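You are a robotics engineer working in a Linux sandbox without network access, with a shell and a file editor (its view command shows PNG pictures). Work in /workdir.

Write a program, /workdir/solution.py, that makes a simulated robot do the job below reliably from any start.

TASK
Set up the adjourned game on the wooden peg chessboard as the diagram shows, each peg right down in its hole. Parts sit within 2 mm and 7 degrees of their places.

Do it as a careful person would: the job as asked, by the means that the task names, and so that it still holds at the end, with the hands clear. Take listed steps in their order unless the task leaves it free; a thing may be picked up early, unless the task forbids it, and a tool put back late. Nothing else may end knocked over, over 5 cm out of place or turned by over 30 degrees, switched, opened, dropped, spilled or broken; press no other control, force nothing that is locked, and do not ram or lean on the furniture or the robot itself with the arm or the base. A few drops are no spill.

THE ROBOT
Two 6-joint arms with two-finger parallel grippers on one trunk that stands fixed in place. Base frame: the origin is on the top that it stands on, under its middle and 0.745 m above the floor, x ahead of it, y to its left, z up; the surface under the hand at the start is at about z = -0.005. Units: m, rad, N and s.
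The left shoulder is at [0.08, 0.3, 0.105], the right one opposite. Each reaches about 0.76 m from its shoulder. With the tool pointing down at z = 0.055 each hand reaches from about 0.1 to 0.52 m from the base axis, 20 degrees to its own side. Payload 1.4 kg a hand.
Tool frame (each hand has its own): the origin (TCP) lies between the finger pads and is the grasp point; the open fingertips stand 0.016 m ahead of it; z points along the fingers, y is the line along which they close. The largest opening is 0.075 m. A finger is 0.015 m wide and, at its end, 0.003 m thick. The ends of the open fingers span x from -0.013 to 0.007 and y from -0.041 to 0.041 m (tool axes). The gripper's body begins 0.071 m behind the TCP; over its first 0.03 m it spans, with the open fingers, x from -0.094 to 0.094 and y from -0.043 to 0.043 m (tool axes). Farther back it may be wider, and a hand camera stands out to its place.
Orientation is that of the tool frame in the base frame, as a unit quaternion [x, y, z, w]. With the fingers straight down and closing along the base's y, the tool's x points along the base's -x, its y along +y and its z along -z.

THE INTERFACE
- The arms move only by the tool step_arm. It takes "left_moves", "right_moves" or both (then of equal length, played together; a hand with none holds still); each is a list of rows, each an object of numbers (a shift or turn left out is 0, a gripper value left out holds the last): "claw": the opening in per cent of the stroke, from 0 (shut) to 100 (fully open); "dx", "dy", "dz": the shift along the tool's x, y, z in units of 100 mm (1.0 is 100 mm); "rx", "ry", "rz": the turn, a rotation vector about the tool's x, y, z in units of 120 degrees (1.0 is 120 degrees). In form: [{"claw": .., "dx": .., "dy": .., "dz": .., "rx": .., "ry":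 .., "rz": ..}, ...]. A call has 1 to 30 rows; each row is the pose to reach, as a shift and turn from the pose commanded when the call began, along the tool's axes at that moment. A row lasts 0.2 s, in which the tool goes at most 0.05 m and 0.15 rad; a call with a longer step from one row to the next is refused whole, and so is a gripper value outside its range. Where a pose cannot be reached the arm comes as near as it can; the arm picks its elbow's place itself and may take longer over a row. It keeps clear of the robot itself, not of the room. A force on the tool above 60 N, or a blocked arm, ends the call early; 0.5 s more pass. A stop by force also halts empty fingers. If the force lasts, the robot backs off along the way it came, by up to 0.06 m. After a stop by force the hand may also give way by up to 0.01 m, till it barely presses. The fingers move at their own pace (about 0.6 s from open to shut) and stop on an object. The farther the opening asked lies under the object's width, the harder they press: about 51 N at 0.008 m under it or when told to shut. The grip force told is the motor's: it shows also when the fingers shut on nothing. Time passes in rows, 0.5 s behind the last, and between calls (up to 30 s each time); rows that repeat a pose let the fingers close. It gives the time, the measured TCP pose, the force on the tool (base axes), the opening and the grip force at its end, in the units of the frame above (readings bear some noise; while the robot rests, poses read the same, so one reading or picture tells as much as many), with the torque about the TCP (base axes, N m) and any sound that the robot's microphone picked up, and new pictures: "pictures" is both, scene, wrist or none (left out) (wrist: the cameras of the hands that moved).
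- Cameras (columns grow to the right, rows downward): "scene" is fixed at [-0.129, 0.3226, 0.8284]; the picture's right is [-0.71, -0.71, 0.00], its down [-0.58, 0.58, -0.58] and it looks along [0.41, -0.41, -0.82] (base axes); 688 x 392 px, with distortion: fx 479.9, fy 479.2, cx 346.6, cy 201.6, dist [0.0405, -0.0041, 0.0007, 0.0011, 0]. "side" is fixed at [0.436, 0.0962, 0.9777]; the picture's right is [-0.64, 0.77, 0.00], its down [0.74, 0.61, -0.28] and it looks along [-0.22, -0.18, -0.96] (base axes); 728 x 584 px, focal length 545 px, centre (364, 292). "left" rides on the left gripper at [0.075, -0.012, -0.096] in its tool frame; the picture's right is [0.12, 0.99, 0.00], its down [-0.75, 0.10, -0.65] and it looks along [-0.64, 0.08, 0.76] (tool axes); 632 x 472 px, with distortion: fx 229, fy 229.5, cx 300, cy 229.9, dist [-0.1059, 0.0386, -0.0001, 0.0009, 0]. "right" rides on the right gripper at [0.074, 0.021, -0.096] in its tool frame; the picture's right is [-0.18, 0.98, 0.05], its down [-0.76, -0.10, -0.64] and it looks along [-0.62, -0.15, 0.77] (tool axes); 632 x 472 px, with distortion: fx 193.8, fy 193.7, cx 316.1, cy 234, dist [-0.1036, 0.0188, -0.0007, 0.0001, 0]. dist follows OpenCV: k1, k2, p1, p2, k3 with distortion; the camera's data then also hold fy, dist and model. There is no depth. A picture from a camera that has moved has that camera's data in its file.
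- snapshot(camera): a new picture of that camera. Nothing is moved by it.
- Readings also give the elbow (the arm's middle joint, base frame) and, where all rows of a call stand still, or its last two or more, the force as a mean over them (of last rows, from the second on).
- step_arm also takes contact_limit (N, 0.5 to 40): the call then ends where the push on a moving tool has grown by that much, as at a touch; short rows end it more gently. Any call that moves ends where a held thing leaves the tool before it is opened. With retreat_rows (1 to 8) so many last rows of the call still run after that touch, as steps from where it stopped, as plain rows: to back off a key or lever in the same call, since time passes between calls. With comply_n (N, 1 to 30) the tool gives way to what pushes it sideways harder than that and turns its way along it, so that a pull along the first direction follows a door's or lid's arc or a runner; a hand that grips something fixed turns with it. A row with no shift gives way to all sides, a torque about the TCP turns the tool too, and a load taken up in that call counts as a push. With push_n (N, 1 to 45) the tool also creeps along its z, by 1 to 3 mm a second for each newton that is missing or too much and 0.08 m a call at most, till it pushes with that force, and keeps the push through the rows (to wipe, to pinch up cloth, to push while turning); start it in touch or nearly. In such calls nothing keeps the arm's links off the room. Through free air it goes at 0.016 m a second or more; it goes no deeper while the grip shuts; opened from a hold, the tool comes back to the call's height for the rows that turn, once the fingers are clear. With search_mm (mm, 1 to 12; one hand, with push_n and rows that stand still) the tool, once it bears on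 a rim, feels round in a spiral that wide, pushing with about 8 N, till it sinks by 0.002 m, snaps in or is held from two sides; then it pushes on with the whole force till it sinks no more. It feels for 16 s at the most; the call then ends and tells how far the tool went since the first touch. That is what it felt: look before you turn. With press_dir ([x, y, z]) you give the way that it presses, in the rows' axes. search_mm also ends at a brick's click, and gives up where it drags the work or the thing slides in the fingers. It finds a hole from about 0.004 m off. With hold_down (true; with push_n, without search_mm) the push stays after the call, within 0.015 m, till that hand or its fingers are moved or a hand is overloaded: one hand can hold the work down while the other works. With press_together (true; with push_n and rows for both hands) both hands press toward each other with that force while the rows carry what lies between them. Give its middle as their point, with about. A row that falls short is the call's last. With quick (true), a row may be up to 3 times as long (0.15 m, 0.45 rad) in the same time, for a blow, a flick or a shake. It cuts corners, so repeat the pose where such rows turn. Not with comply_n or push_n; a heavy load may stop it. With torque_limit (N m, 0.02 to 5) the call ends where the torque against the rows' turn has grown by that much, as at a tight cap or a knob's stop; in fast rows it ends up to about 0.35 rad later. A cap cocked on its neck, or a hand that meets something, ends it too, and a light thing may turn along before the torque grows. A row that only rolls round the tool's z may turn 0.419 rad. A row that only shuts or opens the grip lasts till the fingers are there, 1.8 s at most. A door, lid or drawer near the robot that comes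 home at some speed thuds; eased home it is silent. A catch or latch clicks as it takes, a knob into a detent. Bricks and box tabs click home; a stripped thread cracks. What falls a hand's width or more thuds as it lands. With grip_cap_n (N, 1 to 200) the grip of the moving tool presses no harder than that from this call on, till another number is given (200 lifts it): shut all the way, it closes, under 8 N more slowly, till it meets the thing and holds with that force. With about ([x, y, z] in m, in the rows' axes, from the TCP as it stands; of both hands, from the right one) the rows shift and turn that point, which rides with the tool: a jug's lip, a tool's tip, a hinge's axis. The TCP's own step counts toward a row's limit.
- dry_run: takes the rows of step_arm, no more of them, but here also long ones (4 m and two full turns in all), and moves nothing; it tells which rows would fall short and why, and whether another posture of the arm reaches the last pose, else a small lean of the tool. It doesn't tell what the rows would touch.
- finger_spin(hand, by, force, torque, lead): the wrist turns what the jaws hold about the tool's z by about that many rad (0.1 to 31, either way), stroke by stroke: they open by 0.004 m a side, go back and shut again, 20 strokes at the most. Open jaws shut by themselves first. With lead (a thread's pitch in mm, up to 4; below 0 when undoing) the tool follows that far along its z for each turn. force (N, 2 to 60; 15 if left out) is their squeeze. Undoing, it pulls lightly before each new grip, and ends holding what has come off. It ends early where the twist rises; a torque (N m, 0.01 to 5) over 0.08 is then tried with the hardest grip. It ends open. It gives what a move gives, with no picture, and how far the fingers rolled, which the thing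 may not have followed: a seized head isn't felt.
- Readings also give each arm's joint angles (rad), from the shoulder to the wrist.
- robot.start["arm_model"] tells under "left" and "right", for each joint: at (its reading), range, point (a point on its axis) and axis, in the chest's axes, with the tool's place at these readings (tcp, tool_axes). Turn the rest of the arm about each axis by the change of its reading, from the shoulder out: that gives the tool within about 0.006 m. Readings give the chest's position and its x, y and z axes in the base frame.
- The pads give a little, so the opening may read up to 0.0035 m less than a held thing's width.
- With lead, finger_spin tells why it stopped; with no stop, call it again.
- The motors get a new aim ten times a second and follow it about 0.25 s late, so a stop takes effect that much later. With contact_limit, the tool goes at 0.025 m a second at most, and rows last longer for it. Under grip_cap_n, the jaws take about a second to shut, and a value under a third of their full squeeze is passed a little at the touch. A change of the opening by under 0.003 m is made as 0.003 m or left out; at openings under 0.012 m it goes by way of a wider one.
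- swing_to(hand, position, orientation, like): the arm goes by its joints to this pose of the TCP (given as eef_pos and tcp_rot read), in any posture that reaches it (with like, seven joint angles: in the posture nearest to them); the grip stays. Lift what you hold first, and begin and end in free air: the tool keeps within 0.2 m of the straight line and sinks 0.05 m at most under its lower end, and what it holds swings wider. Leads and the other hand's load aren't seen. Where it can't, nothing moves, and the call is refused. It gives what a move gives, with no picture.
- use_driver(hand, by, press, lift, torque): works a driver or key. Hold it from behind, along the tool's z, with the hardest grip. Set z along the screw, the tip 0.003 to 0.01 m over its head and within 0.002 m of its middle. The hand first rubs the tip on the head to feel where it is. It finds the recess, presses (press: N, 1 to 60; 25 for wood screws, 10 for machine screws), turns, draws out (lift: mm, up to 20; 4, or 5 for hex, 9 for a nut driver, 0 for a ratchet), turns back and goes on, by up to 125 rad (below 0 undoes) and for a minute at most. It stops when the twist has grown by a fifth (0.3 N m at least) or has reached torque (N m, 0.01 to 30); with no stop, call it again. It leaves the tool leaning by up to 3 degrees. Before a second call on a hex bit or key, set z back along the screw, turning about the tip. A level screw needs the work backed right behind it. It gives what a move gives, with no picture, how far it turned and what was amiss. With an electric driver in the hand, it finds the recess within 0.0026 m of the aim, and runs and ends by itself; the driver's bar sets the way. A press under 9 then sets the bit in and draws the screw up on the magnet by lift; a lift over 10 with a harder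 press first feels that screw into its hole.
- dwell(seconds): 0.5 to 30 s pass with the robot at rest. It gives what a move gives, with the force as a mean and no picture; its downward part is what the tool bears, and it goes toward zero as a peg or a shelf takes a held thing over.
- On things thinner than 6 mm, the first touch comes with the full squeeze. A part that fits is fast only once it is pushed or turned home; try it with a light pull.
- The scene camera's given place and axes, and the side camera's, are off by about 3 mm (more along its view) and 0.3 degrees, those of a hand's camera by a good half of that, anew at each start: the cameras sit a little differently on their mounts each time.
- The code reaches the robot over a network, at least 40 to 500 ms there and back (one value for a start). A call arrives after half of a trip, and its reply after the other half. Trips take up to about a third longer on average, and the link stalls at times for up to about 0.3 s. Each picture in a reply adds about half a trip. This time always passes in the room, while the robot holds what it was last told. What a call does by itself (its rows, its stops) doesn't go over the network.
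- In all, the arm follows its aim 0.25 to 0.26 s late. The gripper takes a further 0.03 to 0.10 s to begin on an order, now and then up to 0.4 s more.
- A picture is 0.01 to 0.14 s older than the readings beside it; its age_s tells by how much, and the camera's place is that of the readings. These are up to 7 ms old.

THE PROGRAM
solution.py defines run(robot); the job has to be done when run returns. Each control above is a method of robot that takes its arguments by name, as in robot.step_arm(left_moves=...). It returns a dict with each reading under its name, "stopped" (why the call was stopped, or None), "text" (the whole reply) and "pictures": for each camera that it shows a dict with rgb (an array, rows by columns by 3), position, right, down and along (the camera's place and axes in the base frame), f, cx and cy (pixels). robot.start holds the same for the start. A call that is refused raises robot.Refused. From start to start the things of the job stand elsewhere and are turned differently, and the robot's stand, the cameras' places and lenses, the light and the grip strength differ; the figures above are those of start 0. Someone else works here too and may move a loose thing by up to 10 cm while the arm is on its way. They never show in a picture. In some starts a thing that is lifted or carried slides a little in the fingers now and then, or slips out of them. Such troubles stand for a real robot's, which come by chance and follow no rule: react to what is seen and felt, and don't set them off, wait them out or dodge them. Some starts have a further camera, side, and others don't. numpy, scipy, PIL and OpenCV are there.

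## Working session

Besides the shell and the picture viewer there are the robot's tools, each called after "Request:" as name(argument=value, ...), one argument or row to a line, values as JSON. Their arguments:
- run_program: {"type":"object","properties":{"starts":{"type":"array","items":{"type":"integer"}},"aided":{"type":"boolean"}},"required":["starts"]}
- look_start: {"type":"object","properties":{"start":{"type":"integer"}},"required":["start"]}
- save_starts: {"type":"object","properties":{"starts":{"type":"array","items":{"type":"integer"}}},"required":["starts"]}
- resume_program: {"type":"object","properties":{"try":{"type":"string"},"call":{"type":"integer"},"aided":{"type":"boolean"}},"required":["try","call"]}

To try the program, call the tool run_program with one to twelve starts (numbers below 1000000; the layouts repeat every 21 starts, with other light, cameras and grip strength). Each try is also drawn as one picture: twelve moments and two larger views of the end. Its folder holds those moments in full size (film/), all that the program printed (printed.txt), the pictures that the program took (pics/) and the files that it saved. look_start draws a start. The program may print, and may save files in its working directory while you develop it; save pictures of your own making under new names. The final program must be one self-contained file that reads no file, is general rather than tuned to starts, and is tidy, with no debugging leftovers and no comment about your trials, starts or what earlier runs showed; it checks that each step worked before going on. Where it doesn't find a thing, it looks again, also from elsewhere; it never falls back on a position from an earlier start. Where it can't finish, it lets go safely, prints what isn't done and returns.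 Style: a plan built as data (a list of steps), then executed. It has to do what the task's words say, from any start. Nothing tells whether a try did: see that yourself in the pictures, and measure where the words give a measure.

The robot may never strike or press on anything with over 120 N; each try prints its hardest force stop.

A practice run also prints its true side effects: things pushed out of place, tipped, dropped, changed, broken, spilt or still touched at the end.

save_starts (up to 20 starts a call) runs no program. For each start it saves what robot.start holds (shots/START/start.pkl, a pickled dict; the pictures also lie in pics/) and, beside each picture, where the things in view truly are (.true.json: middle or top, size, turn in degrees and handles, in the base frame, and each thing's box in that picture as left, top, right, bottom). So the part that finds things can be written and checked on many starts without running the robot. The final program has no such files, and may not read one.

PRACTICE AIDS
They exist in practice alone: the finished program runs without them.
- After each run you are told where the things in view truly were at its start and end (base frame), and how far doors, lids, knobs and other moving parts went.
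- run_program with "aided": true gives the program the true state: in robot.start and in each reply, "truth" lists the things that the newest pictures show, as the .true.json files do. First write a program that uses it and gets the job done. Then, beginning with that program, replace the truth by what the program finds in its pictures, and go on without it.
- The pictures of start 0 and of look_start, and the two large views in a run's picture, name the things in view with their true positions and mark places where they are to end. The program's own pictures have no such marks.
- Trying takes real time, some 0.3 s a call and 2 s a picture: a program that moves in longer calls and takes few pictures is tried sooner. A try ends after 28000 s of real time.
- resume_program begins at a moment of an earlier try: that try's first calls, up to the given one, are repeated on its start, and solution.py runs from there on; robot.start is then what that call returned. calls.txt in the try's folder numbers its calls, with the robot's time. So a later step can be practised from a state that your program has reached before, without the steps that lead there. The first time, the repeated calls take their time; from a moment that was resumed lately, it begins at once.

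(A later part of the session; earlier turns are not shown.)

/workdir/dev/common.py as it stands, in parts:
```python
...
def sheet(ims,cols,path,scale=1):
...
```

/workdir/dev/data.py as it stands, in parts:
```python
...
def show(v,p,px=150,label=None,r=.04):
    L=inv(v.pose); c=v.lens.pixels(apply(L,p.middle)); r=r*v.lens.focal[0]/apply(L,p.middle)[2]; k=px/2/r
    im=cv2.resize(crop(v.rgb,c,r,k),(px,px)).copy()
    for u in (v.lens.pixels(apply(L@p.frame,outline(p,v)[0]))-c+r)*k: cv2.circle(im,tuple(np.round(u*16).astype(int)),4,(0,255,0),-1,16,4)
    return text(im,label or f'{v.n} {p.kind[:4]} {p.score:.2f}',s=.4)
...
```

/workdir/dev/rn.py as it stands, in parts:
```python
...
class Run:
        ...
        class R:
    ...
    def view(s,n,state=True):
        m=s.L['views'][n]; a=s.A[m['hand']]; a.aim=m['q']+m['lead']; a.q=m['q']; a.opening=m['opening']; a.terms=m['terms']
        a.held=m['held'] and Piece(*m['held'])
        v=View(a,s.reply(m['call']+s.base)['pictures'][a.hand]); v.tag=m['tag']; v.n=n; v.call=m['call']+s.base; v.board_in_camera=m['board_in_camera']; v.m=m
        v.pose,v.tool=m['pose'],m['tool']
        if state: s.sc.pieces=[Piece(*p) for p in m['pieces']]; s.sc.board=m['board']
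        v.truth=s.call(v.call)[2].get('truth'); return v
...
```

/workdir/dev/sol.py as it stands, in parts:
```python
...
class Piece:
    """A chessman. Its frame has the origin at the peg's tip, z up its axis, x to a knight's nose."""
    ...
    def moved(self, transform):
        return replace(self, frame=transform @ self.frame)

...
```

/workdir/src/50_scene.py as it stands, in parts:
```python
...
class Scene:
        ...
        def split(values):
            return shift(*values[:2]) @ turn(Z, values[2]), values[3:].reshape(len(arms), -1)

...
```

Request:
run_program(
  starts=[1,3,5,6,7,8,9,17],
  aided=true,
)

```text
start 1: the program ran to its end; ended at 1103 s after 712 calls; force stops 0; side effects: none; picture: runs/019_start1/film.png
truly, at the start (base frame, m): wooden peg chessboard middle [0.309, -0.137, 0.008], turned -90.0 degrees; cream peg king middle [0.146, -0.199, 0.005], turned -143.0 degrees; cream peg queen middle [0.423, 0.067, 0.005], turned -13.0 degrees; cream peg rook middle [0.251, 0.117, 0.019], turned 84.0 degrees; cream peg bishop middle [0.313, 0.124, 0.023], turned 48.0 degrees; cream peg knight middle [0.121, -0.014, 0.02], turned -82.0 degrees; cream peg pawn middle [0.084, 0.042, 0.016], turned -2.0 degrees; cream peg pawn middle [0.428, 0.16, 0.016], turned -133.0 degrees; cream peg pawn middle [0.384, 0.129, 0.016], turned 46.0 degrees; red peg king middle [0.383, -0.41, 0.005], turned 150.0 degrees; red peg queen middle [0.144, -0.3, 0.005], turned 143.0 degrees; red peg rook middle [0.414, -0.294, 0.019], turned 152.0 degrees; red peg bishop middle [0.206, -0.399, 0.023], turned 137.0 degrees; red peg knight middle [0.281, -0.267, 0.004], turned 92.0 degrees; red peg pawn middle [0.537, -0.334, 0.016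], turned 176.0 degrees; red peg pawn middle [0.297, -0.454, 0.016], turned 111.0 degrees
truly, at the end (base frame, m): wooden peg chessboard middle [0.309, -0.137, 0.008], turned -90.0 degrees; cream peg king middle [0.146, -0.199, 0.005], turned -143.0 degrees; cream peg queen middle [0.423, 0.067, 0.005], turned -13.0 degrees; cream peg rook middle [0.218, -0.15, 0.032], turned 3.0 degrees; cream peg bishop middle [0.271, -0.072, 0.036], turned 122.0 degrees; cream peg knight middle [0.322, -0.15, 0.033], turned -91.0 degrees; cream peg pawn middle [0.244, -0.176, 0.029], turned -65.0 degrees; cream peg pawn middle [0.296, -0.046, 0.029], turned -162.0 degrees; cream peg pawn middle [0.27, -0.228, 0.029], turned -94.0 degrees; red peg king middle [0.383, -0.41, 0.005], turned 150.0 degrees; red peg queen middle [0.144, -0.3, 0.005], turned 143.0 degrees; red peg rook middle [0.4, -0.176, 0.032], turned 93.0 degrees; red peg bishop middle [0.322, -0.098, 0.036], turned -72.0 degrees; red peg knight middle [0.347, -0.146, 0.026], turned 178.0 degrees; red peg pawn middle [0.348, -0.046, 0.029], turned -97.0 degrees; red peg pawn middle [0.374, -0.203, 0.029], turned 11.0 degrees
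c291 v59   [robot] right hand would fall short: row 2, 3, 4 (row 2: the arm would meet the robot's body; short by 0.008 m and 0.0 rad; no clear posture reaches the last pose from here)
c291 v59 Trying anew: the right hand would come too near the robot
c334 v64 Trying anew: the cream rook slipped from the fingers
c611 v97 Trying anew: stopped in row 8 (right hand): the held thing left the tool; the commanded pose is now the measured one
c614 v97 Freeing the right hand: the red knight slipped from the fingers
c711 v112 Trying anew: the red knight does not show where it was put
c712 v112 ABORTED; open 4
c712 v112 real 1196 cpu 174 MB 516

start 3: the program ran to its end; ended at 1123 s after 776 calls; force stops 0; side effects: none; picture: runs/019_start3/film.png
truly, at the start (base frame, m): wooden peg chessboard middle [0.3, -0.04, 0.006], turned -96.0 degrees; cream peg king middle [0.261, 0.225, 0.003], turned 75.0 degrees; cream peg queen middle [0.21, 0.115, 0.004], turned 25.0 degrees; cream peg rook middle [0.426, 0.115, 0.017], turned 111.0 degrees; cream peg bishop middle [0.377, 0.219, 0.021], turned 22.0 degrees; cream peg knight middle [0.156, -0.028, 0.019], turned -82.0 degrees; cream peg pawn middle [0.194, 0.195, 0.015], turned 82.0 degrees; cream peg pawn middle [0.149, 0.082, 0.015], turned -116.0 degrees; cream peg pawn middle [0.168, 0.147, 0.015], turned -34.0 degrees; red peg king middle [0.098, 0.001, 0.003], turned 135.0 degrees; red peg queen middle [0.238, -0.178, 0.004], turned -85.0 degrees; red peg rook middle [0.143, -0.127, 0.017], turned 158.0 degrees; red peg bishop middle [0.411, -0.302, 0.021], turned 143.0 degrees; red peg knight middle [0.066, -0.141, 0.019], turned 65.0 degrees; red peg pawn middle [0.145, -0.296, 0.015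], turned 135.0 degrees; red peg pawn middle [0.227, -0.348, 0.015], turned 129.0 degrees
truly, at the end (base frame, m): wooden peg chessboard middle [0.3, -0.04, 0.006], turned -96.0 degrees; cream peg king middle [0.203, -0.095, 0.04], turned 69.0 degrees; cream peg queen middle [0.263, -0.023, 0.037], turned -130.0 degrees; cream peg rook middle [0.208, -0.043, 0.03], turned 70.0 degrees; cream peg bishop middle [0.269, 0.029, 0.034], turned 95.0 degrees; cream peg knight middle [0.312, -0.054, 0.032], turned -97.0 degrees; cream peg pawn middle [0.297, 0.052, 0.028], turned 179.0 degrees; cream peg pawn middle [0.252, -0.127, 0.028], turned 102.0 degrees; cream peg pawn middle [0.232, -0.072, 0.028], turned 41.0 degrees; red peg king middle [0.381, -0.141, 0.04], turned 131.0 degrees; red peg queen middle [0.369, -0.008, 0.037], turned -100.0 degrees; red peg rook middle [0.387, -0.089, 0.03], turned 148.0 degrees; red peg bishop middle [0.317, -0.003, 0.034], turned 177.0 degrees; red peg knight middle [0.335, -0.083, 0.032], turned -97.0 degrees; red peg pawn middle [0.303, -0.132, 0.028], turned 89.0 degrees; red peg pawn middle [0.358, -0.112, 0.028], turned 140.0 degrees
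c776 v116 The position is set up
c776 v116 real 1275 cpu 151 MB 611

start 5: the program ran to its end; ended at 1440 s after 928 calls; force stops 0; side effects: none; picture: runs/019_start5/film.png
truly, at the start (base frame, m): wooden peg chessboard middle [0.345, 0.01, 0.005], turned -90.0 degrees; cream peg king middle [0.305, 0.272, 0.002], turned -77.0 degrees; cream peg queen middle [0.496, 0.288, 0.002], turned -104.0 degrees; cream peg rook middle [0.373, 0.286, 0.016], turned 102.0 degrees; cream peg bishop middle [0.153, 0.21, 0.02], turned 79.0 degrees; cream peg knight middle [0.454, 0.206, 0.018], turned -127.0 degrees; cream peg pawn middle [0.28, 0.192, 0.018], turned 138.0 degrees; cream peg pawn middle [0.14, 0.054, 0.013], turned 72.0 degrees; cream peg pawn middle [0.168, 0.16, 0.013], turned 8.0 degrees; red peg king middle [0.507, -0.247, 0.002], turned 136.0 degrees; red peg queen middle [0.14, -0.017, 0.002], turned 59.0 degrees; red peg rook middle [0.472, -0.15, 0.016], turned -30.0 degrees; red peg bishop middle [0.118, -0.082, 0.02], turned -106.0 degrees; red peg knight middle [0.353, -0.265, 0.018], turned -15.0 degrees; red peg pawn middle [0.226, -0.278, 0.013], turned -162.0 degrees; red peg pawn middle [0.428, -0.138, 0.013], turned -30.0 degrees
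truly, at the end (base frame, m): wooden peg chessboard middle [0.345, 0.01, 0.005], turned -90.0 degrees; cream peg king middle [0.253, -0.054, 0.039], turned 101.0 degrees; cream peg queen middle [0.306, 0.024, 0.036], turned -42.0 degrees; cream peg rook middle [0.254, -0.002, 0.029], turned -60.0 degrees; cream peg bishop middle [0.306, 0.075, 0.033], turned 14.0 degrees; cream peg knight middle [0.358, -0.003, 0.031], turned -83.0 degrees; cream peg pawn middle [0.332, 0.101, 0.026], turned -142.0 degrees; cream peg pawn middle [0.305, -0.081, 0.026], turned -68.0 degrees; cream peg pawn middle [0.279, -0.028, 0.026], turned 50.0 degrees; red peg king middle [0.435, -0.081, 0.039], turned 35.0 degrees; red peg queen middle [0.41, 0.048, 0.036], turned 163.0 degrees; red peg rook middle [0.435, -0.03, 0.029], turned -15.0 degrees; red peg bishop middle [0.358, 0.049, 0.033], turned -146.0 degrees; red peg knight middle [0.383, -0.029, 0.031], turned -91.0 degrees; red peg pawn middle [0.357, -0.081, 0.026], turned -38.0 degrees; red peg pawn middle [0.409, -0.055, 0.026], turned -30.0 degrees
c486 v78 Trying anew: the cream bishop slipped from the fingers
c627 v96 Trying anew: the cream queen does not show where it was put
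c928 v141 The position is set up
c928 v141 real 1457 cpu 172 MB 796

start 6: the program ran to its end; ended at 1322 s after 842 calls; force stops 0; side effects: none; picture: runs/019_start6/film.png
truly, at the start (base frame, m): wooden peg chessboard middle [0.382, -0.333, 0.006], turned -87.0 degrees; cream peg king middle [0.163, -0.112, 0.003], turned 79.0 degrees; cream peg queen middle [0.164, -0.297, 0.004], turned -36.0 degrees; cream peg rook middle [0.177, -0.21, 0.018], turned 143.0 degrees; cream peg bishop middle [0.474, -0.15, 0.021], turned 118.0 degrees; cream peg knight middle [0.338, -0.077, 0.019], turned 143.0 degrees; cream peg pawn middle [0.393, -0.079, 0.015], turned 148.0 degrees; cream peg pawn middle [0.227, -0.14, 0.015], turned -173.0 degrees; cream peg pawn middle [0.449, -0.042, 0.015], turned -124.0 degrees; red peg king middle [0.379, -0.609, 0.003], turned -44.0 degrees; red peg queen middle [0.119, -0.504, 0.004], turned 9.0 degrees; red peg rook middle [0.153, -0.574, 0.018], turned -23.0 degrees; red peg bishop middle [0.501, -0.487, 0.021], turned -112.0 degrees; red peg knight middle [0.532, -0.607, 0.019], turned 16.0 degrees; red peg pawn middle [0.444, -0.689, 0.015], turned -106.0 degrees; red peg pawn middle [0.211, -0.627, 0.015], turned 13.0 degrees
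truly, at the end (base frame, m): wooden peg chessboard middle [0.382, -0.333, 0.006], turned -87.0 degrees; cream peg king middle [0.163, -0.112, 0.003], turned 79.0 degrees; cream peg queen middle [0.164, -0.297, 0.004], turned -36.0 degrees; cream peg rook middle [0.292, -0.35, 0.031], turned 96.0 degrees; cream peg bishop middle [0.474, -0.15, 0.021], turned 118.0 degrees; cream peg knight middle [0.396, -0.345, 0.032], turned -87.0 degrees; cream peg pawn middle [0.365, -0.243, 0.028], turned -115.0 degrees; cream peg pawn middle [0.32, -0.375, 0.028], turned -77.0 degrees; cream peg pawn middle [0.348, -0.426, 0.028], turned 56.0 degrees; red peg king middle [0.379, -0.609, 0.003], turned -44.0 degrees; red peg queen middle [0.119, -0.504, 0.004], turned 9.0 degrees; red peg rook middle [0.475, -0.367, 0.031], turned -42.0 degrees; red peg bishop middle [0.501, -0.487, 0.021], turned -112.0 degrees; red peg knight middle [0.423, -0.403, 0.025], turned -7.0 degrees; red peg pawn middle [0.451, -0.395, 0.028], turned -43.0 degrees; red peg pawn middle [0.4, -0.423, 0.028], turned -11.0 degrees
c148 v39 Trying anew: the cream pawn does not show where it was
c383 v73 Trying anew: the peg of the red pawn did not find its hole
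c508 v89 Trying anew: the peg of the red pawn did not find its hole
c841 v143 Trying anew: the red knight does not show where it was put
c842 v143 ABORTED; open 6
c842 v143 real 1439 cpu 229 MB 909

start 7: the program ran to its end; ended at 1885 s after 1102 calls; force stops 0; side effects: none; picture: runs/019_start7/film.png
truly, at the start (base frame, m): wooden peg chessboard middle [0.341, -0.028, 0.01], turned -86.0 degrees; cream peg king middle [0.13, 0.047, 0.007], turned 110.0 degrees; cream peg queen middle [0.149, 0.109, 0.008], turned 53.0 degrees; cream peg rook middle [0.187, 0.225, 0.022], turned -55.0 degrees; cream peg bishop middle [0.254, 0.238, 0.025], turned 0.0 degrees; cream peg knight middle [0.179, -0.023, 0.023], turned -146.0 degrees; cream peg pawn middle [0.451, 0.181, 0.019], turned 29.0 degrees; cream peg pawn middle [0.389, 0.258, 0.019], turned -56.0 degrees; cream peg pawn middle [0.361, 0.153, 0.024], turned 158.0 degrees; red peg king middle [0.174, -0.111, 0.007], turned -31.0 degrees; red peg queen middle [0.292, -0.355, 0.008], turned 4.0 degrees; red peg rook middle [0.108, -0.13, 0.022], turned 12.0 degrees; red peg bishop middle [0.232, -0.233, 0.007], turned 91.0 degrees; red peg knight middle [0.394, -0.364, 0.023], turned -14.0 degrees; red peg pawn middle [0.344, -0.332, 0.019], turned 173.0 degrees; red peg pawn middle [0.389, -0.3, 0.019], turned 83.0 degrees
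truly, at the end (base frame, m): wooden peg chessboard middle [0.341, -0.028, 0.01], turned -86.0 degrees; cream peg king middle [0.183, -0.111, 0.008], turned -32.0 degrees; cream peg queen middle [0.301, -0.018, 0.041], turned 53.0 degrees; cream peg rook middle [0.251, -0.047, 0.035], turned -123.0 degrees; cream peg bishop middle [0.298, 0.034, 0.038], turned -90.0 degrees; cream peg knight middle [0.355, -0.04, 0.036], turned -139.0 degrees; cream peg pawn middle [0.309, -0.122, 0.032], turned -16.0 degrees; cream peg pawn middle [0.322, 0.062, 0.032], turned 75.0 degrees; cream peg pawn middle [0.279, -0.072, 0.032], turned -128.0 degrees; red peg king middle [0.14, -0.101, 0.008], turned 160.0 degrees; red peg queen middle [0.403, 0.015, 0.041], turned 148.0 degrees; red peg rook middle [0.434, -0.061, 0.035], turned 37.0 degrees; red peg bishop middle [0.352, 0.011, 0.038], turned -145.0 degrees; red peg knight middle [0.391, -0.102, 0.028], turned -153.0 degrees; red peg pawn middle [0.36, -0.118, 0.032], turned -173.0 degrees; red peg pawn middle [0.41, -0.089, 0.032], turned 2.0 degrees
c483 v78 Trying anew: the red knight does not show where it was put
c770 v139 Trying anew: the red bishop does not show where it was put
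c999 v171 Trying anew: the cream king slipped from the fingers
c1101 v189 Trying anew: the cream king does not show where it was put
c1102 v189 ABORTED; open 2
c1102 v189 real 1823 cpu 313 MB 599

start 8: the program ran to its end; ended at 1256 s after 840 calls; force stops 0; side effects: none; picture: runs/019_start8/film.png
truly, at the start (base frame, m): wooden peg chessboard middle [0.273, -0.022, 0.008], turned 8.0 degrees; cream peg king middle [0.445, -0.011, 0.005], turned -30.0 degrees; cream peg queen middle [0.447, 0.184, 0.006], turned 90.0 degrees; cream peg rook middle [0.194, 0.119, 0.02], turned 94.0 degrees; cream peg bishop middle [0.273, 0.237, 0.005], turned 9.0 degrees; cream peg knight middle [0.157, 0.121, 0.021], turned 6.0 degrees; cream peg pawn middle [0.455, 0.069, 0.017], turned 72.0 degrees; cream peg pawn middle [0.464, 0.13, 0.017], turned 78.0 degrees; cream peg pawn middle [0.446, 0.23, 0.017], turned -170.0 degrees; red peg king middle [0.203, -0.214, 0.005], turned -124.0 degrees; red peg queen middle [0.174, -0.294, 0.006], turned 2.0 degrees; red peg rook middle [0.457, -0.133, 0.02], turned 24.0 degrees; red peg bishop middle [0.228, -0.3, 0.023], turned -158.0 degrees; red peg knight middle [0.472, -0.264, 0.021], turned -147.0 degrees; red peg pawn middle [0.501, -0.192, 0.017], turned 131.0 degrees; red peg pawn middle [0.474, -0.078, 0.017], turned 66.0 degrees
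truly, at the end (base frame, m): wooden peg chessboard middle [0.273, -0.022, 0.008], turned 8.0 degrees; cream peg king middle [0.445, -0.011, 0.005], turned -30.0 degrees; cream peg queen middle [0.447, 0.184, 0.006], turned 90.0 degrees; cream peg rook middle [0.299, -0.11, 0.033], turned -48.0 degrees; cream peg bishop middle [0.202, -0.101, 0.027], turned 164.0 degrees; cream peg knight middle [0.284, -0.007, 0.034], turned 7.0 degrees; cream peg pawn middle [0.321, -0.081, 0.03], turned 50.0 degrees; cream peg pawn middle [0.369, -0.048, 0.03], turned 61.0 degrees; cream peg pawn middle [0.185, -0.048, 0.03], turned 138.0 degrees; red peg king middle [0.203, -0.214, 0.005], turned -124.0 degrees; red peg queen middle [0.174, -0.294, 0.006], turned 2.0 degrees; red peg rook middle [0.299, 0.074, 0.033], turned 50.0 degrees; red peg bishop middle [0.233, -0.015, 0.036], turned 29.0 degrees; red peg knight middle [0.306, 0.022, 0.034], turned 8.0 degrees; red peg pawn middle [0.361, 0.004, 0.03], turned 163.0 degrees; red peg pawn middle [0.328, 0.052, 0.03], turned 86.0 degrees
c473 v74 Trying anew: the fingers missed the red knight
c527 v85 Trying anew: the red knight does not show where it was put
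c794 v129 Trying anew: the cream bishop does not show where it was put
c839 v139   [robot] left hand would fall short: row 1, 2, 3 (row 1: the arm would meet the other arm; short by 0.018 m and 0.0 rad; another posture of the arm reaches the last pose)
c839 v139 Trying anew: the left hand would come too near the robot
c840 v139 ABORTED; open 5
c840 v139 real 1300 cpu 177 MB 542

start 9: the program ran to its end; ended at 1372 s after 941 calls; force stops 0; side effects: none; picture: runs/019_start9/film.png
truly, at the start (base frame, m): wooden peg chessboard middle [0.324, -0.013, 0.005], turned -96.0 degrees; cream peg king middle [0.089, 0.011, 0.002], turned 37.0 degrees; cream peg queen middle [0.144, 0.288, 0.002], turned -176.0 degrees; cream peg rook middle [0.419, 0.141, 0.016], turned -164.0 degrees; cream peg bishop middle [0.3, 0.261, 0.008], turned -173.0 degrees; cream peg knight middle [0.53, 0.18, 0.017], turned 107.0 degrees; cream peg pawn middle [0.411, 0.206, 0.013], turned -117.0 degrees; cream peg pawn middle [0.125, 0.149, 0.013], turned -15.0 degrees; cream peg pawn middle [0.363, 0.261, 0.013], turned 36.0 degrees; red peg king middle [0.257, -0.255, 0.002], turned 103.0 degrees; red peg queen middle [0.414, -0.232, 0.002], turned -80.0 degrees; red peg rook middle [0.366, -0.338, 0.016], turned 125.0 degrees; red peg bishop middle [0.266, -0.339, 0.02], turned 139.0 degrees; red peg knight middle [0.414, -0.185, 0.017], turned 44.0 degrees; red peg pawn middle [0.118, -0.136, 0.013], turned -121.0 degrees; red peg pawn middle [0.186, -0.239, 0.013], turned -96.0 degrees
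truly, at the end (base frame, m): wooden peg chessboard middle [0.324, -0.013, 0.005], turned -96.0 degrees; cream peg king middle [0.089, 0.011, 0.002], turned 37.0 degrees; cream peg queen middle [0.144, 0.288, 0.002], turned -176.0 degrees; cream peg rook middle [0.232, -0.016, 0.029], turned 159.0 degrees; cream peg bishop middle [0.292, 0.056, 0.033], turned -82.0 degrees; cream peg knight middle [0.335, -0.027, 0.03], turned -96.0 degrees; cream peg pawn middle [0.275, -0.099, 0.026], turned -147.0 degrees; cream peg pawn middle [0.255, -0.044, 0.026], turned -35.0 degrees; cream peg pawn middle [0.321, 0.079, 0.026], turned 122.0 degrees; red peg king middle [0.257, -0.255, 0.002], turned 103.0 degrees; red peg queen middle [0.414, -0.232, 0.002], turned -80.0 degrees; red peg rook middle [0.41, -0.062, 0.029], turned 155.0 degrees; red peg bishop middle [0.341, 0.025, 0.033], turned -76.0 degrees; red peg knight middle [0.358, -0.056, 0.03], turned 83.0 degrees; red peg pawn middle [0.373, 0.074, 0.026], turned -119.0 degrees; red peg pawn middle [0.327, -0.104, 0.026], turned -7.0 degrees
c514 v80 Trying anew: the red knight does not show where it was put
c580 v92 Trying anew: the red knight does not show where it was
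c799 v131 Trying anew: the peg of the cream bishop did not find its hole
c940 v150   [robot] left hand would fall short: row 2, 3, 4 (row 2: the arm would meet the robot's body; short by 0.025 m and 0.087 rad; another posture of the arm reaches the last pose)
c940 v150 Trying anew: the left hand would come too near the robot
c941 v150 ABORTED; open 4
c941 v150 real 1422 cpu 187 MB 696

start 17: the program ran to its end; ended at 756 s after 486 calls; force stops 0; side effects: the hand isn't clear of pc cream rook; picture: runs/019_start17/film.png
truly, at the start (base frame, m): wooden peg chessboard middle [0.312, -0.02, 0.006], turned -95.0 degrees; cream peg king middle [0.14, -0.002, 0.003], turned -144.0 degrees; cream peg queen middle [0.216, 0.258, 0.003], turned -162.0 degrees; cream peg rook middle [0.5, 0.238, 0.017], turned 1.0 degrees; cream peg bishop middle [0.084, 0.14, 0.021], turned -47.0 degrees; cream peg knight middle [0.285, 0.245, 0.019], turned -165.0 degrees; cream peg pawn middle [0.377, 0.115, 0.003], turned 36.0 degrees; cream peg pawn middle [0.086, 0.095, 0.014], turned 37.0 degrees; cream peg pawn middle [0.327, 0.253, 0.014], turned 62.0 degrees; red peg king middle [0.423, -0.338, 0.003], turned 40.0 degrees; red peg queen middle [0.116, -0.178, 0.003], turned -47.0 degrees; red peg rook middle [0.407, -0.238, 0.017], turned 60.0 degrees; red peg bishop middle [0.085, 0.017, 0.021], turned -56.0 degrees; red peg knight middle [0.234, -0.336, 0.019], turned 167.0 degrees; red peg pawn middle [0.346, -0.155, 0.01], turned -148.0 degrees; red peg pawn middle [0.274, -0.304, 0.014], turned 162.0 degrees
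truly, at the end (base frame, m): wooden peg chessboard middle [0.312, -0.02, 0.006], turned -95.0 degrees; cream peg king middle [0.14, -0.002, 0.003], turned -144.0 degrees; cream peg queen middle [0.216, 0.258, 0.003], turned -162.0 degrees; cream peg rook middle [0.139, 0.106, 0.004], turned -54.0 degrees; cream peg bishop middle [0.084, 0.14, 0.021], turned -47.0 degrees; cream peg knight middle [0.285, 0.245, 0.019], turned -165.0 degrees; cream peg pawn middle [0.377, 0.115, 0.003], turned 36.0 degrees; cream peg pawn middle [0.244, -0.053, 0.027], turned 41.0 degrees; cream peg pawn middle [0.307, 0.072, 0.027], turned 15.0 degrees; red peg king middle [0.423, -0.338, 0.003], turned 40.0 degrees; red peg queen middle [0.116, -0.178, 0.003], turned -47.0 degrees; red peg rook middle [0.407, -0.238, 0.017], turned 60.0 degrees; red peg bishop middle [0.085, 0.017, 0.021], turned -56.0 degrees; red peg knight middle [0.234, -0.336, 0.019], turned 167.0 degrees; red peg pawn middle [0.346, -0.155, 0.01], turned -148.0 degrees; red peg pawn middle [0.372, -0.09, 0.027], turned 164.0 degrees
c121 v32 Trying anew: the cream pawn does not show where it was
c187 v44 Trying anew: the cream pawn slipped from the fingers
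c418 v79 Trying anew: the fingers missed the cream rook
c485 v91 Trying anew: the cream rook slipped from the fingers
c486 v91 ABORTED; open 12
c486 v91 real 825 cpu 141 MB 674
```

```bash
cd /workdir; sed -n '10p;30p' /tmp/mem.log; pkill -f mem.log; cat > dev/fl.sh <<'E'
#!/bin/bash
# the notes of each failed move
for r in "$@"; do echo "== $r"; awk '/MOVE/{buf=""} {buf=buf $0 "\n"} /Trying|LEFT|Could not/{ if ($0 !~ /too near the robot/) printf "%s", buf; buf=""}' /workdir/runs/$r/notes.txt | sed 's/  */ /g; s/\[ /[/g; s/ \]/]/g' | cut -c1-140; done
E
chmod +x dev/fl.sh; grep -h " board " runs/019_*/notes.txt; dev/fl.sh 019_start7 019_start8 019_start9
```

```text
07:05:27 Mem: 3983 2286 1336 13 589 1697 7.78
07:15:28 Mem: 3983 1793 1855 13 569 2190 0.96
c54 v13   board -0.52 [np.float64(1.6), np.float64(0.95)]
c56 v13   board -0.55 [np.float64(1.26), np.float64(0.66)]
c56 v13   board -0.53 [np.float64(1.15), np.float64(1.1)]
c54 v13   board -0.57 [np.float64(0.9), np.float64(1.11)]
c60 v14   board -0.55 [np.float64(1.24), np.float64(1.17)]
c56 v13   board -0.53 [np.float64(1.11), np.float64(0.96)]
c56 v13   board 0.55 [np.float64(1.2), np.float64(0.76)]
c56 v13   board -0.57 [np.float64(1.3), np.float64(0.66)]
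== 019_start7
c448 v73 MOVE red knight f6 right cost 5.1 h33 slant-10 pad [-1. 7.] w11 open 25 at [405.6 -350.6 22.]
c453 v74 pick red knight score 0.45>0.60 d [2. -0.5 -0.1] yaw 72 err[3.1 -0. -2.1] tilt 1/0
c458 v74 grip [0.8 0.1 0.2] 8.8
c464 v75 held score 0.61 dtip [-3.7 -0.2 0.9] sl -4 w 8.8 yaw 10 err[-0.4 -1.6 -4.8] tilt 6/5
c466 v76 held score 0.65 dtip [-0.7 -0.2 0.4] sl -3 w 8.8 yaw 10 err[-0.1 -1.8 -4.2] tilt 7/1
c469 v76 down [0.2 0.5 4.8] True
c471 v77 held score 0.66 dtip [0. 0.1 0.] sl -3 w 8.8 yaw 10 err[-0.2 -1.8 -5.2] tilt 0/6
c477 v77 down [0. 0.2 5.1] True
c478 v77 press [-0.5 0.3 4.8]
c483 v78 put red knight score 0.45>0.03 d [1.7 3.6 0.] yaw -66 err[-7.8 41.2 7.5] tilt 0/96
c483 v78 Trying anew: the red knight does not show where it was put
c705 v131 MOVE red bishop c5 left cost 4.0 h41 slant-100 pad [-1. 10.] w14 open 28 swing at [145.8 -17.9 12.7]
c712 v132 pick red bishop score 0.61>0.43 d [-1.5 3.6 -0.4] err[-2. 0.3 4.2] tilt 94/97
c717 v132 grip [-1. -0.2 -1.] 12.6
c722 v133 held score 0.56 dtip [-2.2 -0.1 1.3] sl -102 w 12.6 err[0.4 1.6 0.8] tilt 88/89
c731 v133 pushed [3.4 -2.4 0.3] [-0.3 3.5 5.9]
c734 v134 held score 0.57 dtip [-26.9 3.2 45.5] sl -18 w 12.6 err[3.3 -4. -4.4] tilt 42/41
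c741 v134 pushed [4.3 -5.4 -1.7] [-1.3 0.1 0.7]
c744 v135 held score 0.63 dtip [-11.2 0.3 2.7] sl -1 w 12.6 err[4.1 -4.8 -4.2] tilt 44/44
c751 v136 held score 0.54 dtip [0.1 0.3 -0.5] sl -0 w 12.2 err[3.4 -1.7 -5.2] tilt 7/10
c753 v137 held score 0.57 dtip [-0.2 -0.1 -0.4] sl 1 w 12.2 err[2.9 -1.7 -5.9] tilt 2/4
c756 v137 down [-0.7 0.4 3.6] True
c758 v138 held score 0.61 dtip [0.4 -0.2 -0.4] sl 0 w 12.2 err[2.1 -0.8 -5.3] tilt 0/2
c764 v138 down [0. -0.6 3.5] True
c765 v138 press [-0.5 0. 3.7]
c770 v139 put red bishop score 0.61>0.18 d [1.5 4.6 -0.] err[-26.4 7.6 9.] tilt 0/97
c770 v139 Trying anew: the red bishop does not show where it was put
c984 v170 MOVE cream king g1 left cost 5.0 h53 slant-90 pad [-1. 10.] w14 open 28 swing at [126.9 51.7 8.]
c991 v171 pick cream king score 0.56>0.68 d [-0.7 -1. -0.] err[-2.2 -1.2 -0.] tilt 93/94
c996 v171 grip [-1.1 -1. -1.2] 12.5
c999 v171 Trying anew: the cream king slipped from the fingers
c1039 v181 MOVE cream king g1 right cost 8.6 h53 slant-110 pad [-4. 11.] w14 open 22 swing at [177.7 63.6 8.4]
c1044 v182 pick cream king score 0.52>0.75 d [-0.7 -0.1 0.1] err[-2. 1.1 -0.5] tilt 94/94
c1049 v182 grip [-0.8 0.1 -0.5] 13.6
c1054 v183 held score 0.69 dtip [-0.9 0.3 -1.3] sl -111 w 13.6 err[-0.2 -2.3 0.5] tilt 95/94
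c1063 v183 pushed [4.4 -5.1 11.1] [1.2 -6.2 10.]
c1066 v184 held score 0.50 dtip [-27.7 -1.4 62.] sl -23 w 13.6 err[4.2 5.6 -5.] tilt 46/45
c1073 v184 pushed [0.9 -2.7 6.5] [-0.5 -4. 5.1]
c1076 v185 held score 0.41 dtip [-17.4 0.4 1.8] sl -4 w 13.6 err[7.6 6.1 -3.9] tilt 47/51
c1083 v186 held score 0.51 dtip [-6.8 0.5 7.8] sl 5 w 13.3 err[11. -0.4 -13.9] tilt 9/15
c1087 v187 held score 0.41 dtip [0.6 -0.6 -0.8] sl 5 w 13.3 err[8.2 -0.6 -13.7] tilt 4/10
c1089 v188 held score 0.39 dtip [1. 0.1 -1.] sl 4 w 13.3 err[7.5 -0.3 -13.4] tilt 1/6
c1095 v188 down [-0.6 0.1 -2.7] True
c1096 v188 press [1. -1.2 -4.7]
c1101 v189 put cream king score 0.52>0.16 d [5.6 -1.4 0.] err[76.9 12.6 36.] tilt 0/94
c1101 v189 Trying anew: the cream king does not show where it was put
== 019_start8
c457 v73 MOVE red knight f6 right cost 0.6 h33 slant-10 pad [-1. 7.] w11 open 25 at [475.8 -260. 22.6]
c464 v74 pick red knight score 0.43>0.33 d [-0.4 0.8 -0.1] yaw -155 err[-0.4 -1.6 -1.5] tilt 0/0
c472 v74 grip [0.1 -2.3 -3.3] 0.0
c473 v74 Trying anew: the fingers missed the red knight
c505 v83 MOVE red knight f6 right cost 35.4 h24 slant0 pad [2. 11.] w47 open 49 stopover at [511.5 -239.8 6.5]
c510 v84 pick red knight score 0.53>0.45 d [-0.5 -1.5 -0.3] yaw -59 err[0.5 -3.2 -1.8] tilt 101/98
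c515 v84 grip [0.4 -1. -0.5] 47.0
c527 v85 put red knight score 0.53>0.15 d [-2.4 -0.5 -0.2] yaw 0 err[-1.5 -1.8 4.7] tilt 94/98
c527 v85 Trying anew: the red knight does not show where it was put
c738 v122 MOVE cream bishop b3 left cost 3.9 h41 slant-100 pad [-1. 10.] w14 open 28 swing at [129. 121.6 12.7]
c743 v123 pick cream bishop score 0.63>0.68 d [-3.4 -1.6 -0.3] err[-1.1 -0.8 4.5] tilt 94/97
c748 v123 grip [0.2 -1. -0.1] 12.6
c753 v124 held score 0.60 dtip [0. -1.9 -1.3] sl -102 w 12.6 err[-0.9 3.8 1.7] tilt 91/91
c762 v124 pushed [3.8 0.9 6.6] [0.9 2.8 6.]
c765 v125 held score 0.48 dtip [-27.3 1.7 46.2] sl -15 w 12.6 err[1.3 -2.4 -2.2] tilt 47/46
c772 v126 held score 0.33 dtip [-1.4 0.5 -1.3] sl -13 w 12.2 err[-0.7 -2.1 -1.] tilt 2/2
c774 v127 held score 0.21 dtip [-1. -0.1 0.4] sl -11 w 12.2 err[-0.8 -3.3 -1.8] tilt 4/1
c783 v127 down [-0.6 -0. 6.5] True
c785 v128 held score 0.22 dtip [-1.2 -0.6 0.2] sl -10 w 12.2 err[-1.5 -3. -2.] tilt 2/2
c788 v128 down [-0.2 -0.5 5.8] True
c789 v128 press [-0.4 -0.4 5.3]
c794 v129 put cream bishop score 0.63>0.10 d [3.6 5.7 -0.] err[15.2 37.2 9.] tilt 0/97
c794 v129 Trying anew: the cream bishop does not show where it was put
== 019_start9
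c476 v75 MOVE red knight f6 right cost 5.4 h33 slant-10 pad [-1. 7.] w11 open 25 at [404.3 -194. 21.6]
c481 v76 pick red knight score 0.42>0.52 d [1.3 0.6 -0.1] yaw 140 err[2.8 1.3 -1.5] tilt 1/0
c489 v76 grip [-1. -0.5 -2.7] 9.0
c495 v77 held score 0.49 dtip [-2. -0.2 0.9] sl -6 w 8.6 yaw 29 err[1. -1.7 -2.6] tilt 3/1
c497 v78 held score 0.60 dtip [-1. -0.4 1.] sl -4 w 8.6 yaw 29 err[0.9 -1.6 -3.6] tilt 6/0
c500 v78 down [1.1 0.7 5.] True
c502 v79 held score 0.63 dtip [-0.1 0.3 -0.1] sl -4 w 8.6 yaw 29 err[0.4 -1.5 -4.] tilt 1/6
c508 v79 down [0.4 1.2 4.4] True
c509 v79 press [0.1 1.1 3.9]
c514 v80 put red knight score 0.42>0.07 d [2.7 2.8 -0.] yaw 92 err[12.7 36.6 7.5] tilt 0/98
c514 v80 Trying anew: the red knight does not show where it was put
c575 v91 MOVE red knight f6 right cost 11.9 h37 slant-90 pad [-1. 10.] w19 open 33 swing at [328.1 -322.8 12.8]
c580 v92 pick red knight score 0.33>0.17 d [-0.9 -3.9 -0.1] yaw -81 err[0.5 -3.9 5.7] tilt 94/98
c580 v92 Trying anew: the red knight does not show where it was
c721 v121 MOVE cream bishop b3 left cost 9.8 h41 slant-100 pad [-4. 11.] w14 open 22 swing at [303.8 256.3 14.2]
c728 v122 pick cream bishop score 0.59>0.44 d [-2.1 1.1 0.1] err[-4.6 1.9 0.3] tilt 69/70
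c733 v122 grip [-0.1 -0.4 1.] 12.2
c738 v123 held score 0.61 dtip [1.6 -1.4 -3.9] sl -101 w 12.2 err[-0.6 1.1 1.3] tilt 90/89
c747 v123 pushed [1.4 -12.6 -13.3] [-1.6 -0.1 2.5]
c750 v124 held score 0.57 dtip [-33.7 3.7 44.4] sl -9 w 12.2 err[3.1 -2.5 -1.3] tilt 45/44
c757 v125 held score 0.40 dtip [0.9 0. -1.9] sl -10 w 12.2 err[2.5 0.9 0.2] tilt 2/12
c759 v126 held score 0.53 dtip [0.7 -0.5 -1.6] sl -12 w 12.2 err[2.4 0.2 1.4] tilt 3/12
c762 v126 down [-0.6 0.2 9.6] True
c764 v127 held score 0.56 dtip [1. -0.1 -1.4] sl -13 w 12.2 err[2.3 -0. 2.8] tilt 2/14
c767 v127 down [-0. 0.1 10.] True
c769 v128 held score 0.58 dtip [0.8 -0.4 -1.2] sl -14 w 12.2 err[2.6 0.4 2.9] tilt 1/16
c772 v128 down [0.2 -0.2 10.4] True
c774 v129 held score 0.55 dtip [0.7 -0.1 -1.1] sl -15 w 12.2 err[3.6 0.4 2.3] tilt 1/17
c780 v129 down [-0.6 -0.7 9.3] True
c782 v130 held score 0.60 dtip [0.5 -0.4 -0.9] sl -15 w 12.2 err[2.7 0.4 2.3] tilt 0/18
c788 v130 down [0.3 -0.2 9.9] True
c790 v131 held score 0.60 dtip [0.3 -0.1 -0.5] sl -15 w 12.2 err[3.8 -0. 1.7] tilt 0/19
c799 v131 down [0.5 -0.8 9.4] True
c799 v131 Trying anew: the peg of the cream bishop did not find its hole
```

```bash
cd /workdir && dev/fl.sh 019_start1 019_start5 019_start6 019_start17 | awk '/down/{n++} !(/held|down/ && n>2) {print} /Trying/{n=0}'
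```

```text
== 019_start1
c321 v63 MOVE cream rook e1 right cost 0.9 h37 slant-10 pad [-1. 7.] w14 open 28 at [252.6 119.4 22.6]
c326 v64 pick cream rook score 0.54>0.58 d [0.3 0.4 0.2] err[-1.3 0.7 0.8] tilt 0/0
c331 v64 grip [0.4 0.4 -0.9] 14.5
c334 v64 Trying anew: the cream rook slipped from the fingers
c586 v95 MOVE red knight f6 right cost 17.3 h37 slant-90 pad [-1. 10.] w19 open 33 swing at [122.7 -94.2 12.6]
c591 v96 pick red knight score 0.50>0.39 d [1.2 3.3 -0.4] yaw 149 err[-2. 1.7 5.2] tilt 94/98
c596 v96 grip [-0.7 1. -1.5] 16.8
c601 v97 held score 0.57 dtip [-0.3 1.9 1.2] sl -94 w 16.8 yaw -161 err[-1.3 -0.8 1.1] tilt 86/88
c611 v97 Trying anew: stopped in row 8 (right hand): the held thing left the tool; the commanded pose is now the measured one
c659 v105 MOVE red knight f6 right cost 17.7 h37 slant-100 pad [-1. 10.] w19 open 33 swing at [129. -17.2 12.5]
c666 v106 pick red knight score 0.51>0.38 d [-1.7 -1.4 -0.4] yaw -91 err[-3.4 -1. 5.1] tilt 94/98
c671 v106 grip [0. -1.2 -0.6] 16.8
c676 v107 held score 0.63 dtip [-1.8 -2.1 1.5] sl -106 w 16.8 yaw -150 err[-0.2 0. -1.1] tilt 90/89
c685 v107 pushed [-0.3 -1.2 0.6] [-0.7 -9.5 15.7]
c688 v108 held score 0.64 dtip [-29.1 3. 47.1] sl -9 w 16.8 yaw -151 err[0.5 2.7 -1.5] tilt 49/50
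c695 v109 held score 0.45 dtip [-0.9 -0. 0.7] sl -8 w 15.8 yaw -58 err[-1.5 2.5 -3.7] tilt 3/1
c697 v110 held score 0.52 dtip [0.1 -0.1 -0.2] sl -8 w 15.8 yaw -58 err[-1.2 2.5 -3.9] tilt 1/2
c700 v110 down [-0.1 0.7 4.8] True
c702 v111 held score 0.56 dtip [-0. 0. 0.1] sl -8 w 15.8 yaw -58 err[-1.1 2.3 -3.9] tilt 0/3
c705 v111 down [0. 0.7 4.6] True
c706 v111 press [-0.1 0.3 4.4]
c711 v112 put red knight score 0.51>0.21 d [3.4 4.7 -0.] yaw -92 err[4.1 -25.3 7.5] tilt 0/99
c711 v112 Trying anew: the red knight does not show where it was put
== 019_start5
c473 v77 MOVE cream bishop b3 left cost 0.4 h35 slant-10 pad [-1. 7.] w14 open 28 at [144.9 208.4 27.3]
c478 v78 pick cream bishop score 0.37>0.73 d [-0.6 -0.4 -0.1] err[-2.5 -2.3 1.2] tilt 0/0
c483 v78 grip [0.7 -1. 0.2] 12.4
c486 v78 Trying anew: the cream bishop slipped from the fingers
c596 v94 MOVE cream queen d3 left cost 12.1 h41 slant80 pad [-1. 10.] w14 open 28 stopover at [488.5 283.9 9.7]
c601 v95 pick cream queen score 0.59>0.65 d [1.4 0.6 0.] err[-1.1 2. 1.8] tilt 92/93
c615 v95 grip [-1.8 1.4 -0.5] 13.6
c627 v96 put cream queen score 0.59>0.05 d [-0.5 1.2 -0.] err[8. -5.3 3.6] tilt 94/93
c627 v96 Trying anew: the cream queen does not show where it was put
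== 019_start6
c143 v38 MOVE cream pawn a4 right cost 0.9 h28 slant-10 pad [-1. 7.] w14 open 28 at [439.7 -34.9 19.1]
c148 v39 pick cream pawn score 0.64>0.02 d [0.1 0.3 0.] err[52.7 39. -0.9] tilt 0/0
c148 v39 Trying anew: the cream pawn does not show where it was
c328 v65 MOVE red pawn a6 right cost 4.5 h28 slant-30 pad [-1. 7.] w14 open 28 at [539.5 -556. 18.9]
c333 v66 pick red pawn score 0.74>0.74 d [2.6 -1.7 0.1] err[89.8 124.4 -1.] tilt 0/0
c338 v66 grip [-0.8 -0.4 -0.6] 15.2
c344 v67 held score 0.69 dtip [0.1 -0.9 -2.3] sl -32 w 15.2 err[196.7 389.6 90.3] tilt 3/0
c346 v68 held score 0.67 dtip [0.4 0.2 -0.3] sl -33 w 15.2 err[193.2 391.4 40.8] tilt 3/0
c352 v68 down [8.8 0.7 6.] True
c354 v69 held score 0.62 dtip [8.1 0. -2.8] sl -60 w 11.2 err[195.7 391.4 35.] tilt 27/0
c360 v69 down [-0.4 1.6 7.8] True
c362 v70 held score 0.55 dtip [-0.5 -0.1 0.5] sl -60 w 11.2 err[196.1 391. 40.7] tilt 0/0
c383 v73 Trying anew: the peg of the red pawn did not find its hole
c414 v79 MOVE red pawn a6 right cost 4.2 h32 slant-100 pad [-1. 10.] w14 open 28 swing at [204.3 -442.8 8.2]
c419 v80 pick red pawn score 0.64>0.72 d [1. -0.1 -0.1] err[-12.6 182.6 -11.9] tilt 100/0
c427 v80 grip [-1.2 -0.4 -1.3] 11.6
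c432 v81 held score 0.63 dtip [0.5 -0.7 -0.5] sl -100 w 11.6 err[19.3 623.3 162.1] tilt 86/0
c441 v81 pushed [2.6 1.6 0.8] [-1.3 -2.5 3.]
c444 v82 held score 0.58 dtip [-24.8 0.1 34.] sl -16 w 11.6 err[33.2 636.9 156.7] tilt 45/0
c451 v83 held score 0.45 dtip [0.1 -0.2 0.2] sl -17 w 11.2 err[195. 394.2 91.8] tilt 1/0
c453 v84 held score 0.59 dtip [-0.4 0.2 0.1] sl -16 w 11.2 err[197.2 390.6 39.5] tilt 0/0
c465 v84 down [-0.8 1.4 7.5] True
c467 v85 held score 0.62 dtip [1. 0.2 -1.4] sl -19 w 11.2 err[193.7 390.8 36.6] tilt 3/0
c473 v85 down [-0.2 0.4 8.4] True
c475 v86 held score 0.54 dtip [0.1 0.1 -0.] sl -19 w 11.2 err[195.2 389.8 37.4] tilt 1/0
c508 v89 Trying anew: the peg of the red pawn did not find its hole
c792 v137 MOVE red knight f6 right cost 6.4 h37 slant-30 pad [-1. 7.] w11 open 25 at [539.9 -598. 23.2]
c797 v138 pick red knight score 0.53>0.61 d [1.9 0.2 0.] yaw 103 err[3.6 0.3 -0.7] tilt 2/0
c802 v138 grip [-0.3 -0.5 -0.6] 8.8
c808 v139 held score 0.50 dtip [-1.3 -1. -0.] sl -29 w 8.8 yaw -1 err[-0.6 -3.4 -3.4] tilt 1/1
c810 v140 held score 0.66 dtip [-0.3 -0.1 -0.8] sl -29 w 8.8 yaw 0 err[0.2 -3.2 -2.2] tilt 1/0
c822 v140 down [-0.4 -1. 6.8] True
c824 v141 held score 0.61 dtip [0.1 -0. 0.2] sl -30 w 8.8 yaw 0 err[-0.6 -3.2 -2.8] tilt 1/1
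c830 v141 down [-0.4 -0.1 6.7] True
c832 v142 held score 0.64 dtip [-0.3 -0. 0.8] sl -29 w 8.8 yaw -1 err[0.2 -3.3 -2.5] tilt 1/0
c836 v142 press [0. 0.5 5.4]
c841 v143 put red knight score 0.53>0.15 d [3.5 2.7 0.] yaw 80 err[2.7 35.8 6.5] tilt 0/97
c841 v143 Trying anew: the red knight does not show where it was put
== 019_start17
c114 v31 MOVE cream pawn a4 left cost 0.0 h28 slant-10 pad [-1. 7.] w14 open 28 at [336.3 252.3 20.1]
c121 v32 pick cream pawn score 0.69>0.06 d [-0.4 -1.4 0.] err[-95.5 -18.3 12.1] tilt 1/99
c121 v32 Trying anew: the cream pawn does not show where it was
c174 v43 MOVE cream pawn a4 left cost 3.8 h32 slant-100 pad [-1. 10.] w14 open 28 swing at [408.4 268.8 13.1]
c179 v44 pick cream pawn score 0.71>0.39 d [1.6 4.4 -0.1] err[1.6 2.2 5.] tilt 94/99
c184 v44 grip [0.4 1.7 -2.8] 11.4
c187 v44 Trying anew: the cream pawn slipped from the fingers
c402 v78 MOVE cream rook e1 left cost 1.2 h37 slant0 pad [-1. 7.] w14 open 28 at [509.3 238. 23.7]
c409 v79 pick cream rook score 0.78>0.66 d [-0.7 0.1 0.] err[-0. -0.6 1.7] tilt 1/0
c417 v79 grip [0.5 -1.4 0.5] 0.0
c418 v79 Trying anew: the fingers missed the cream rook
c474 v90 MOVE cream rook e1 left cost 3.8 h40 slant-100 pad [-1. 10.] w14 open 28 swing at [145.9 98.6 12.9]
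c479 v91 pick cream rook score 0.73>0.74 d [-4.4 -3.1 -0.2] err[-1.1 -0.7 3.7] tilt 94/94
c484 v91 grip [-0.6 -1.4 -0.6] 14.6
c485 v91 Trying anew: the cream rook slipped from the fingers
```

```bash
cd /workdir/dev && cat > hv.py <<'E'
from rn import *
import sys
ims=[]
for arg in sys.argv[1:]:
    r,ns=arg.split(':'); R=Run(r)
    for n in map(int,ns.split(',')):
        v=R.view(n); nx=R.L['views'][n+1]['held'] or v.m['held']; p=Piece(*nx).moved(v.tool)
        ims.append(show(v,p,260,f'{r[9:]} v{n} {p.kind}',r=.032))
sheet(ims,5,'/workdir/v/hv.png')
E
python hv.py 019_start7:76,136,137,185,186 019_start8:126,127 019_start9:78,124,126
```

```text
(no output)
```

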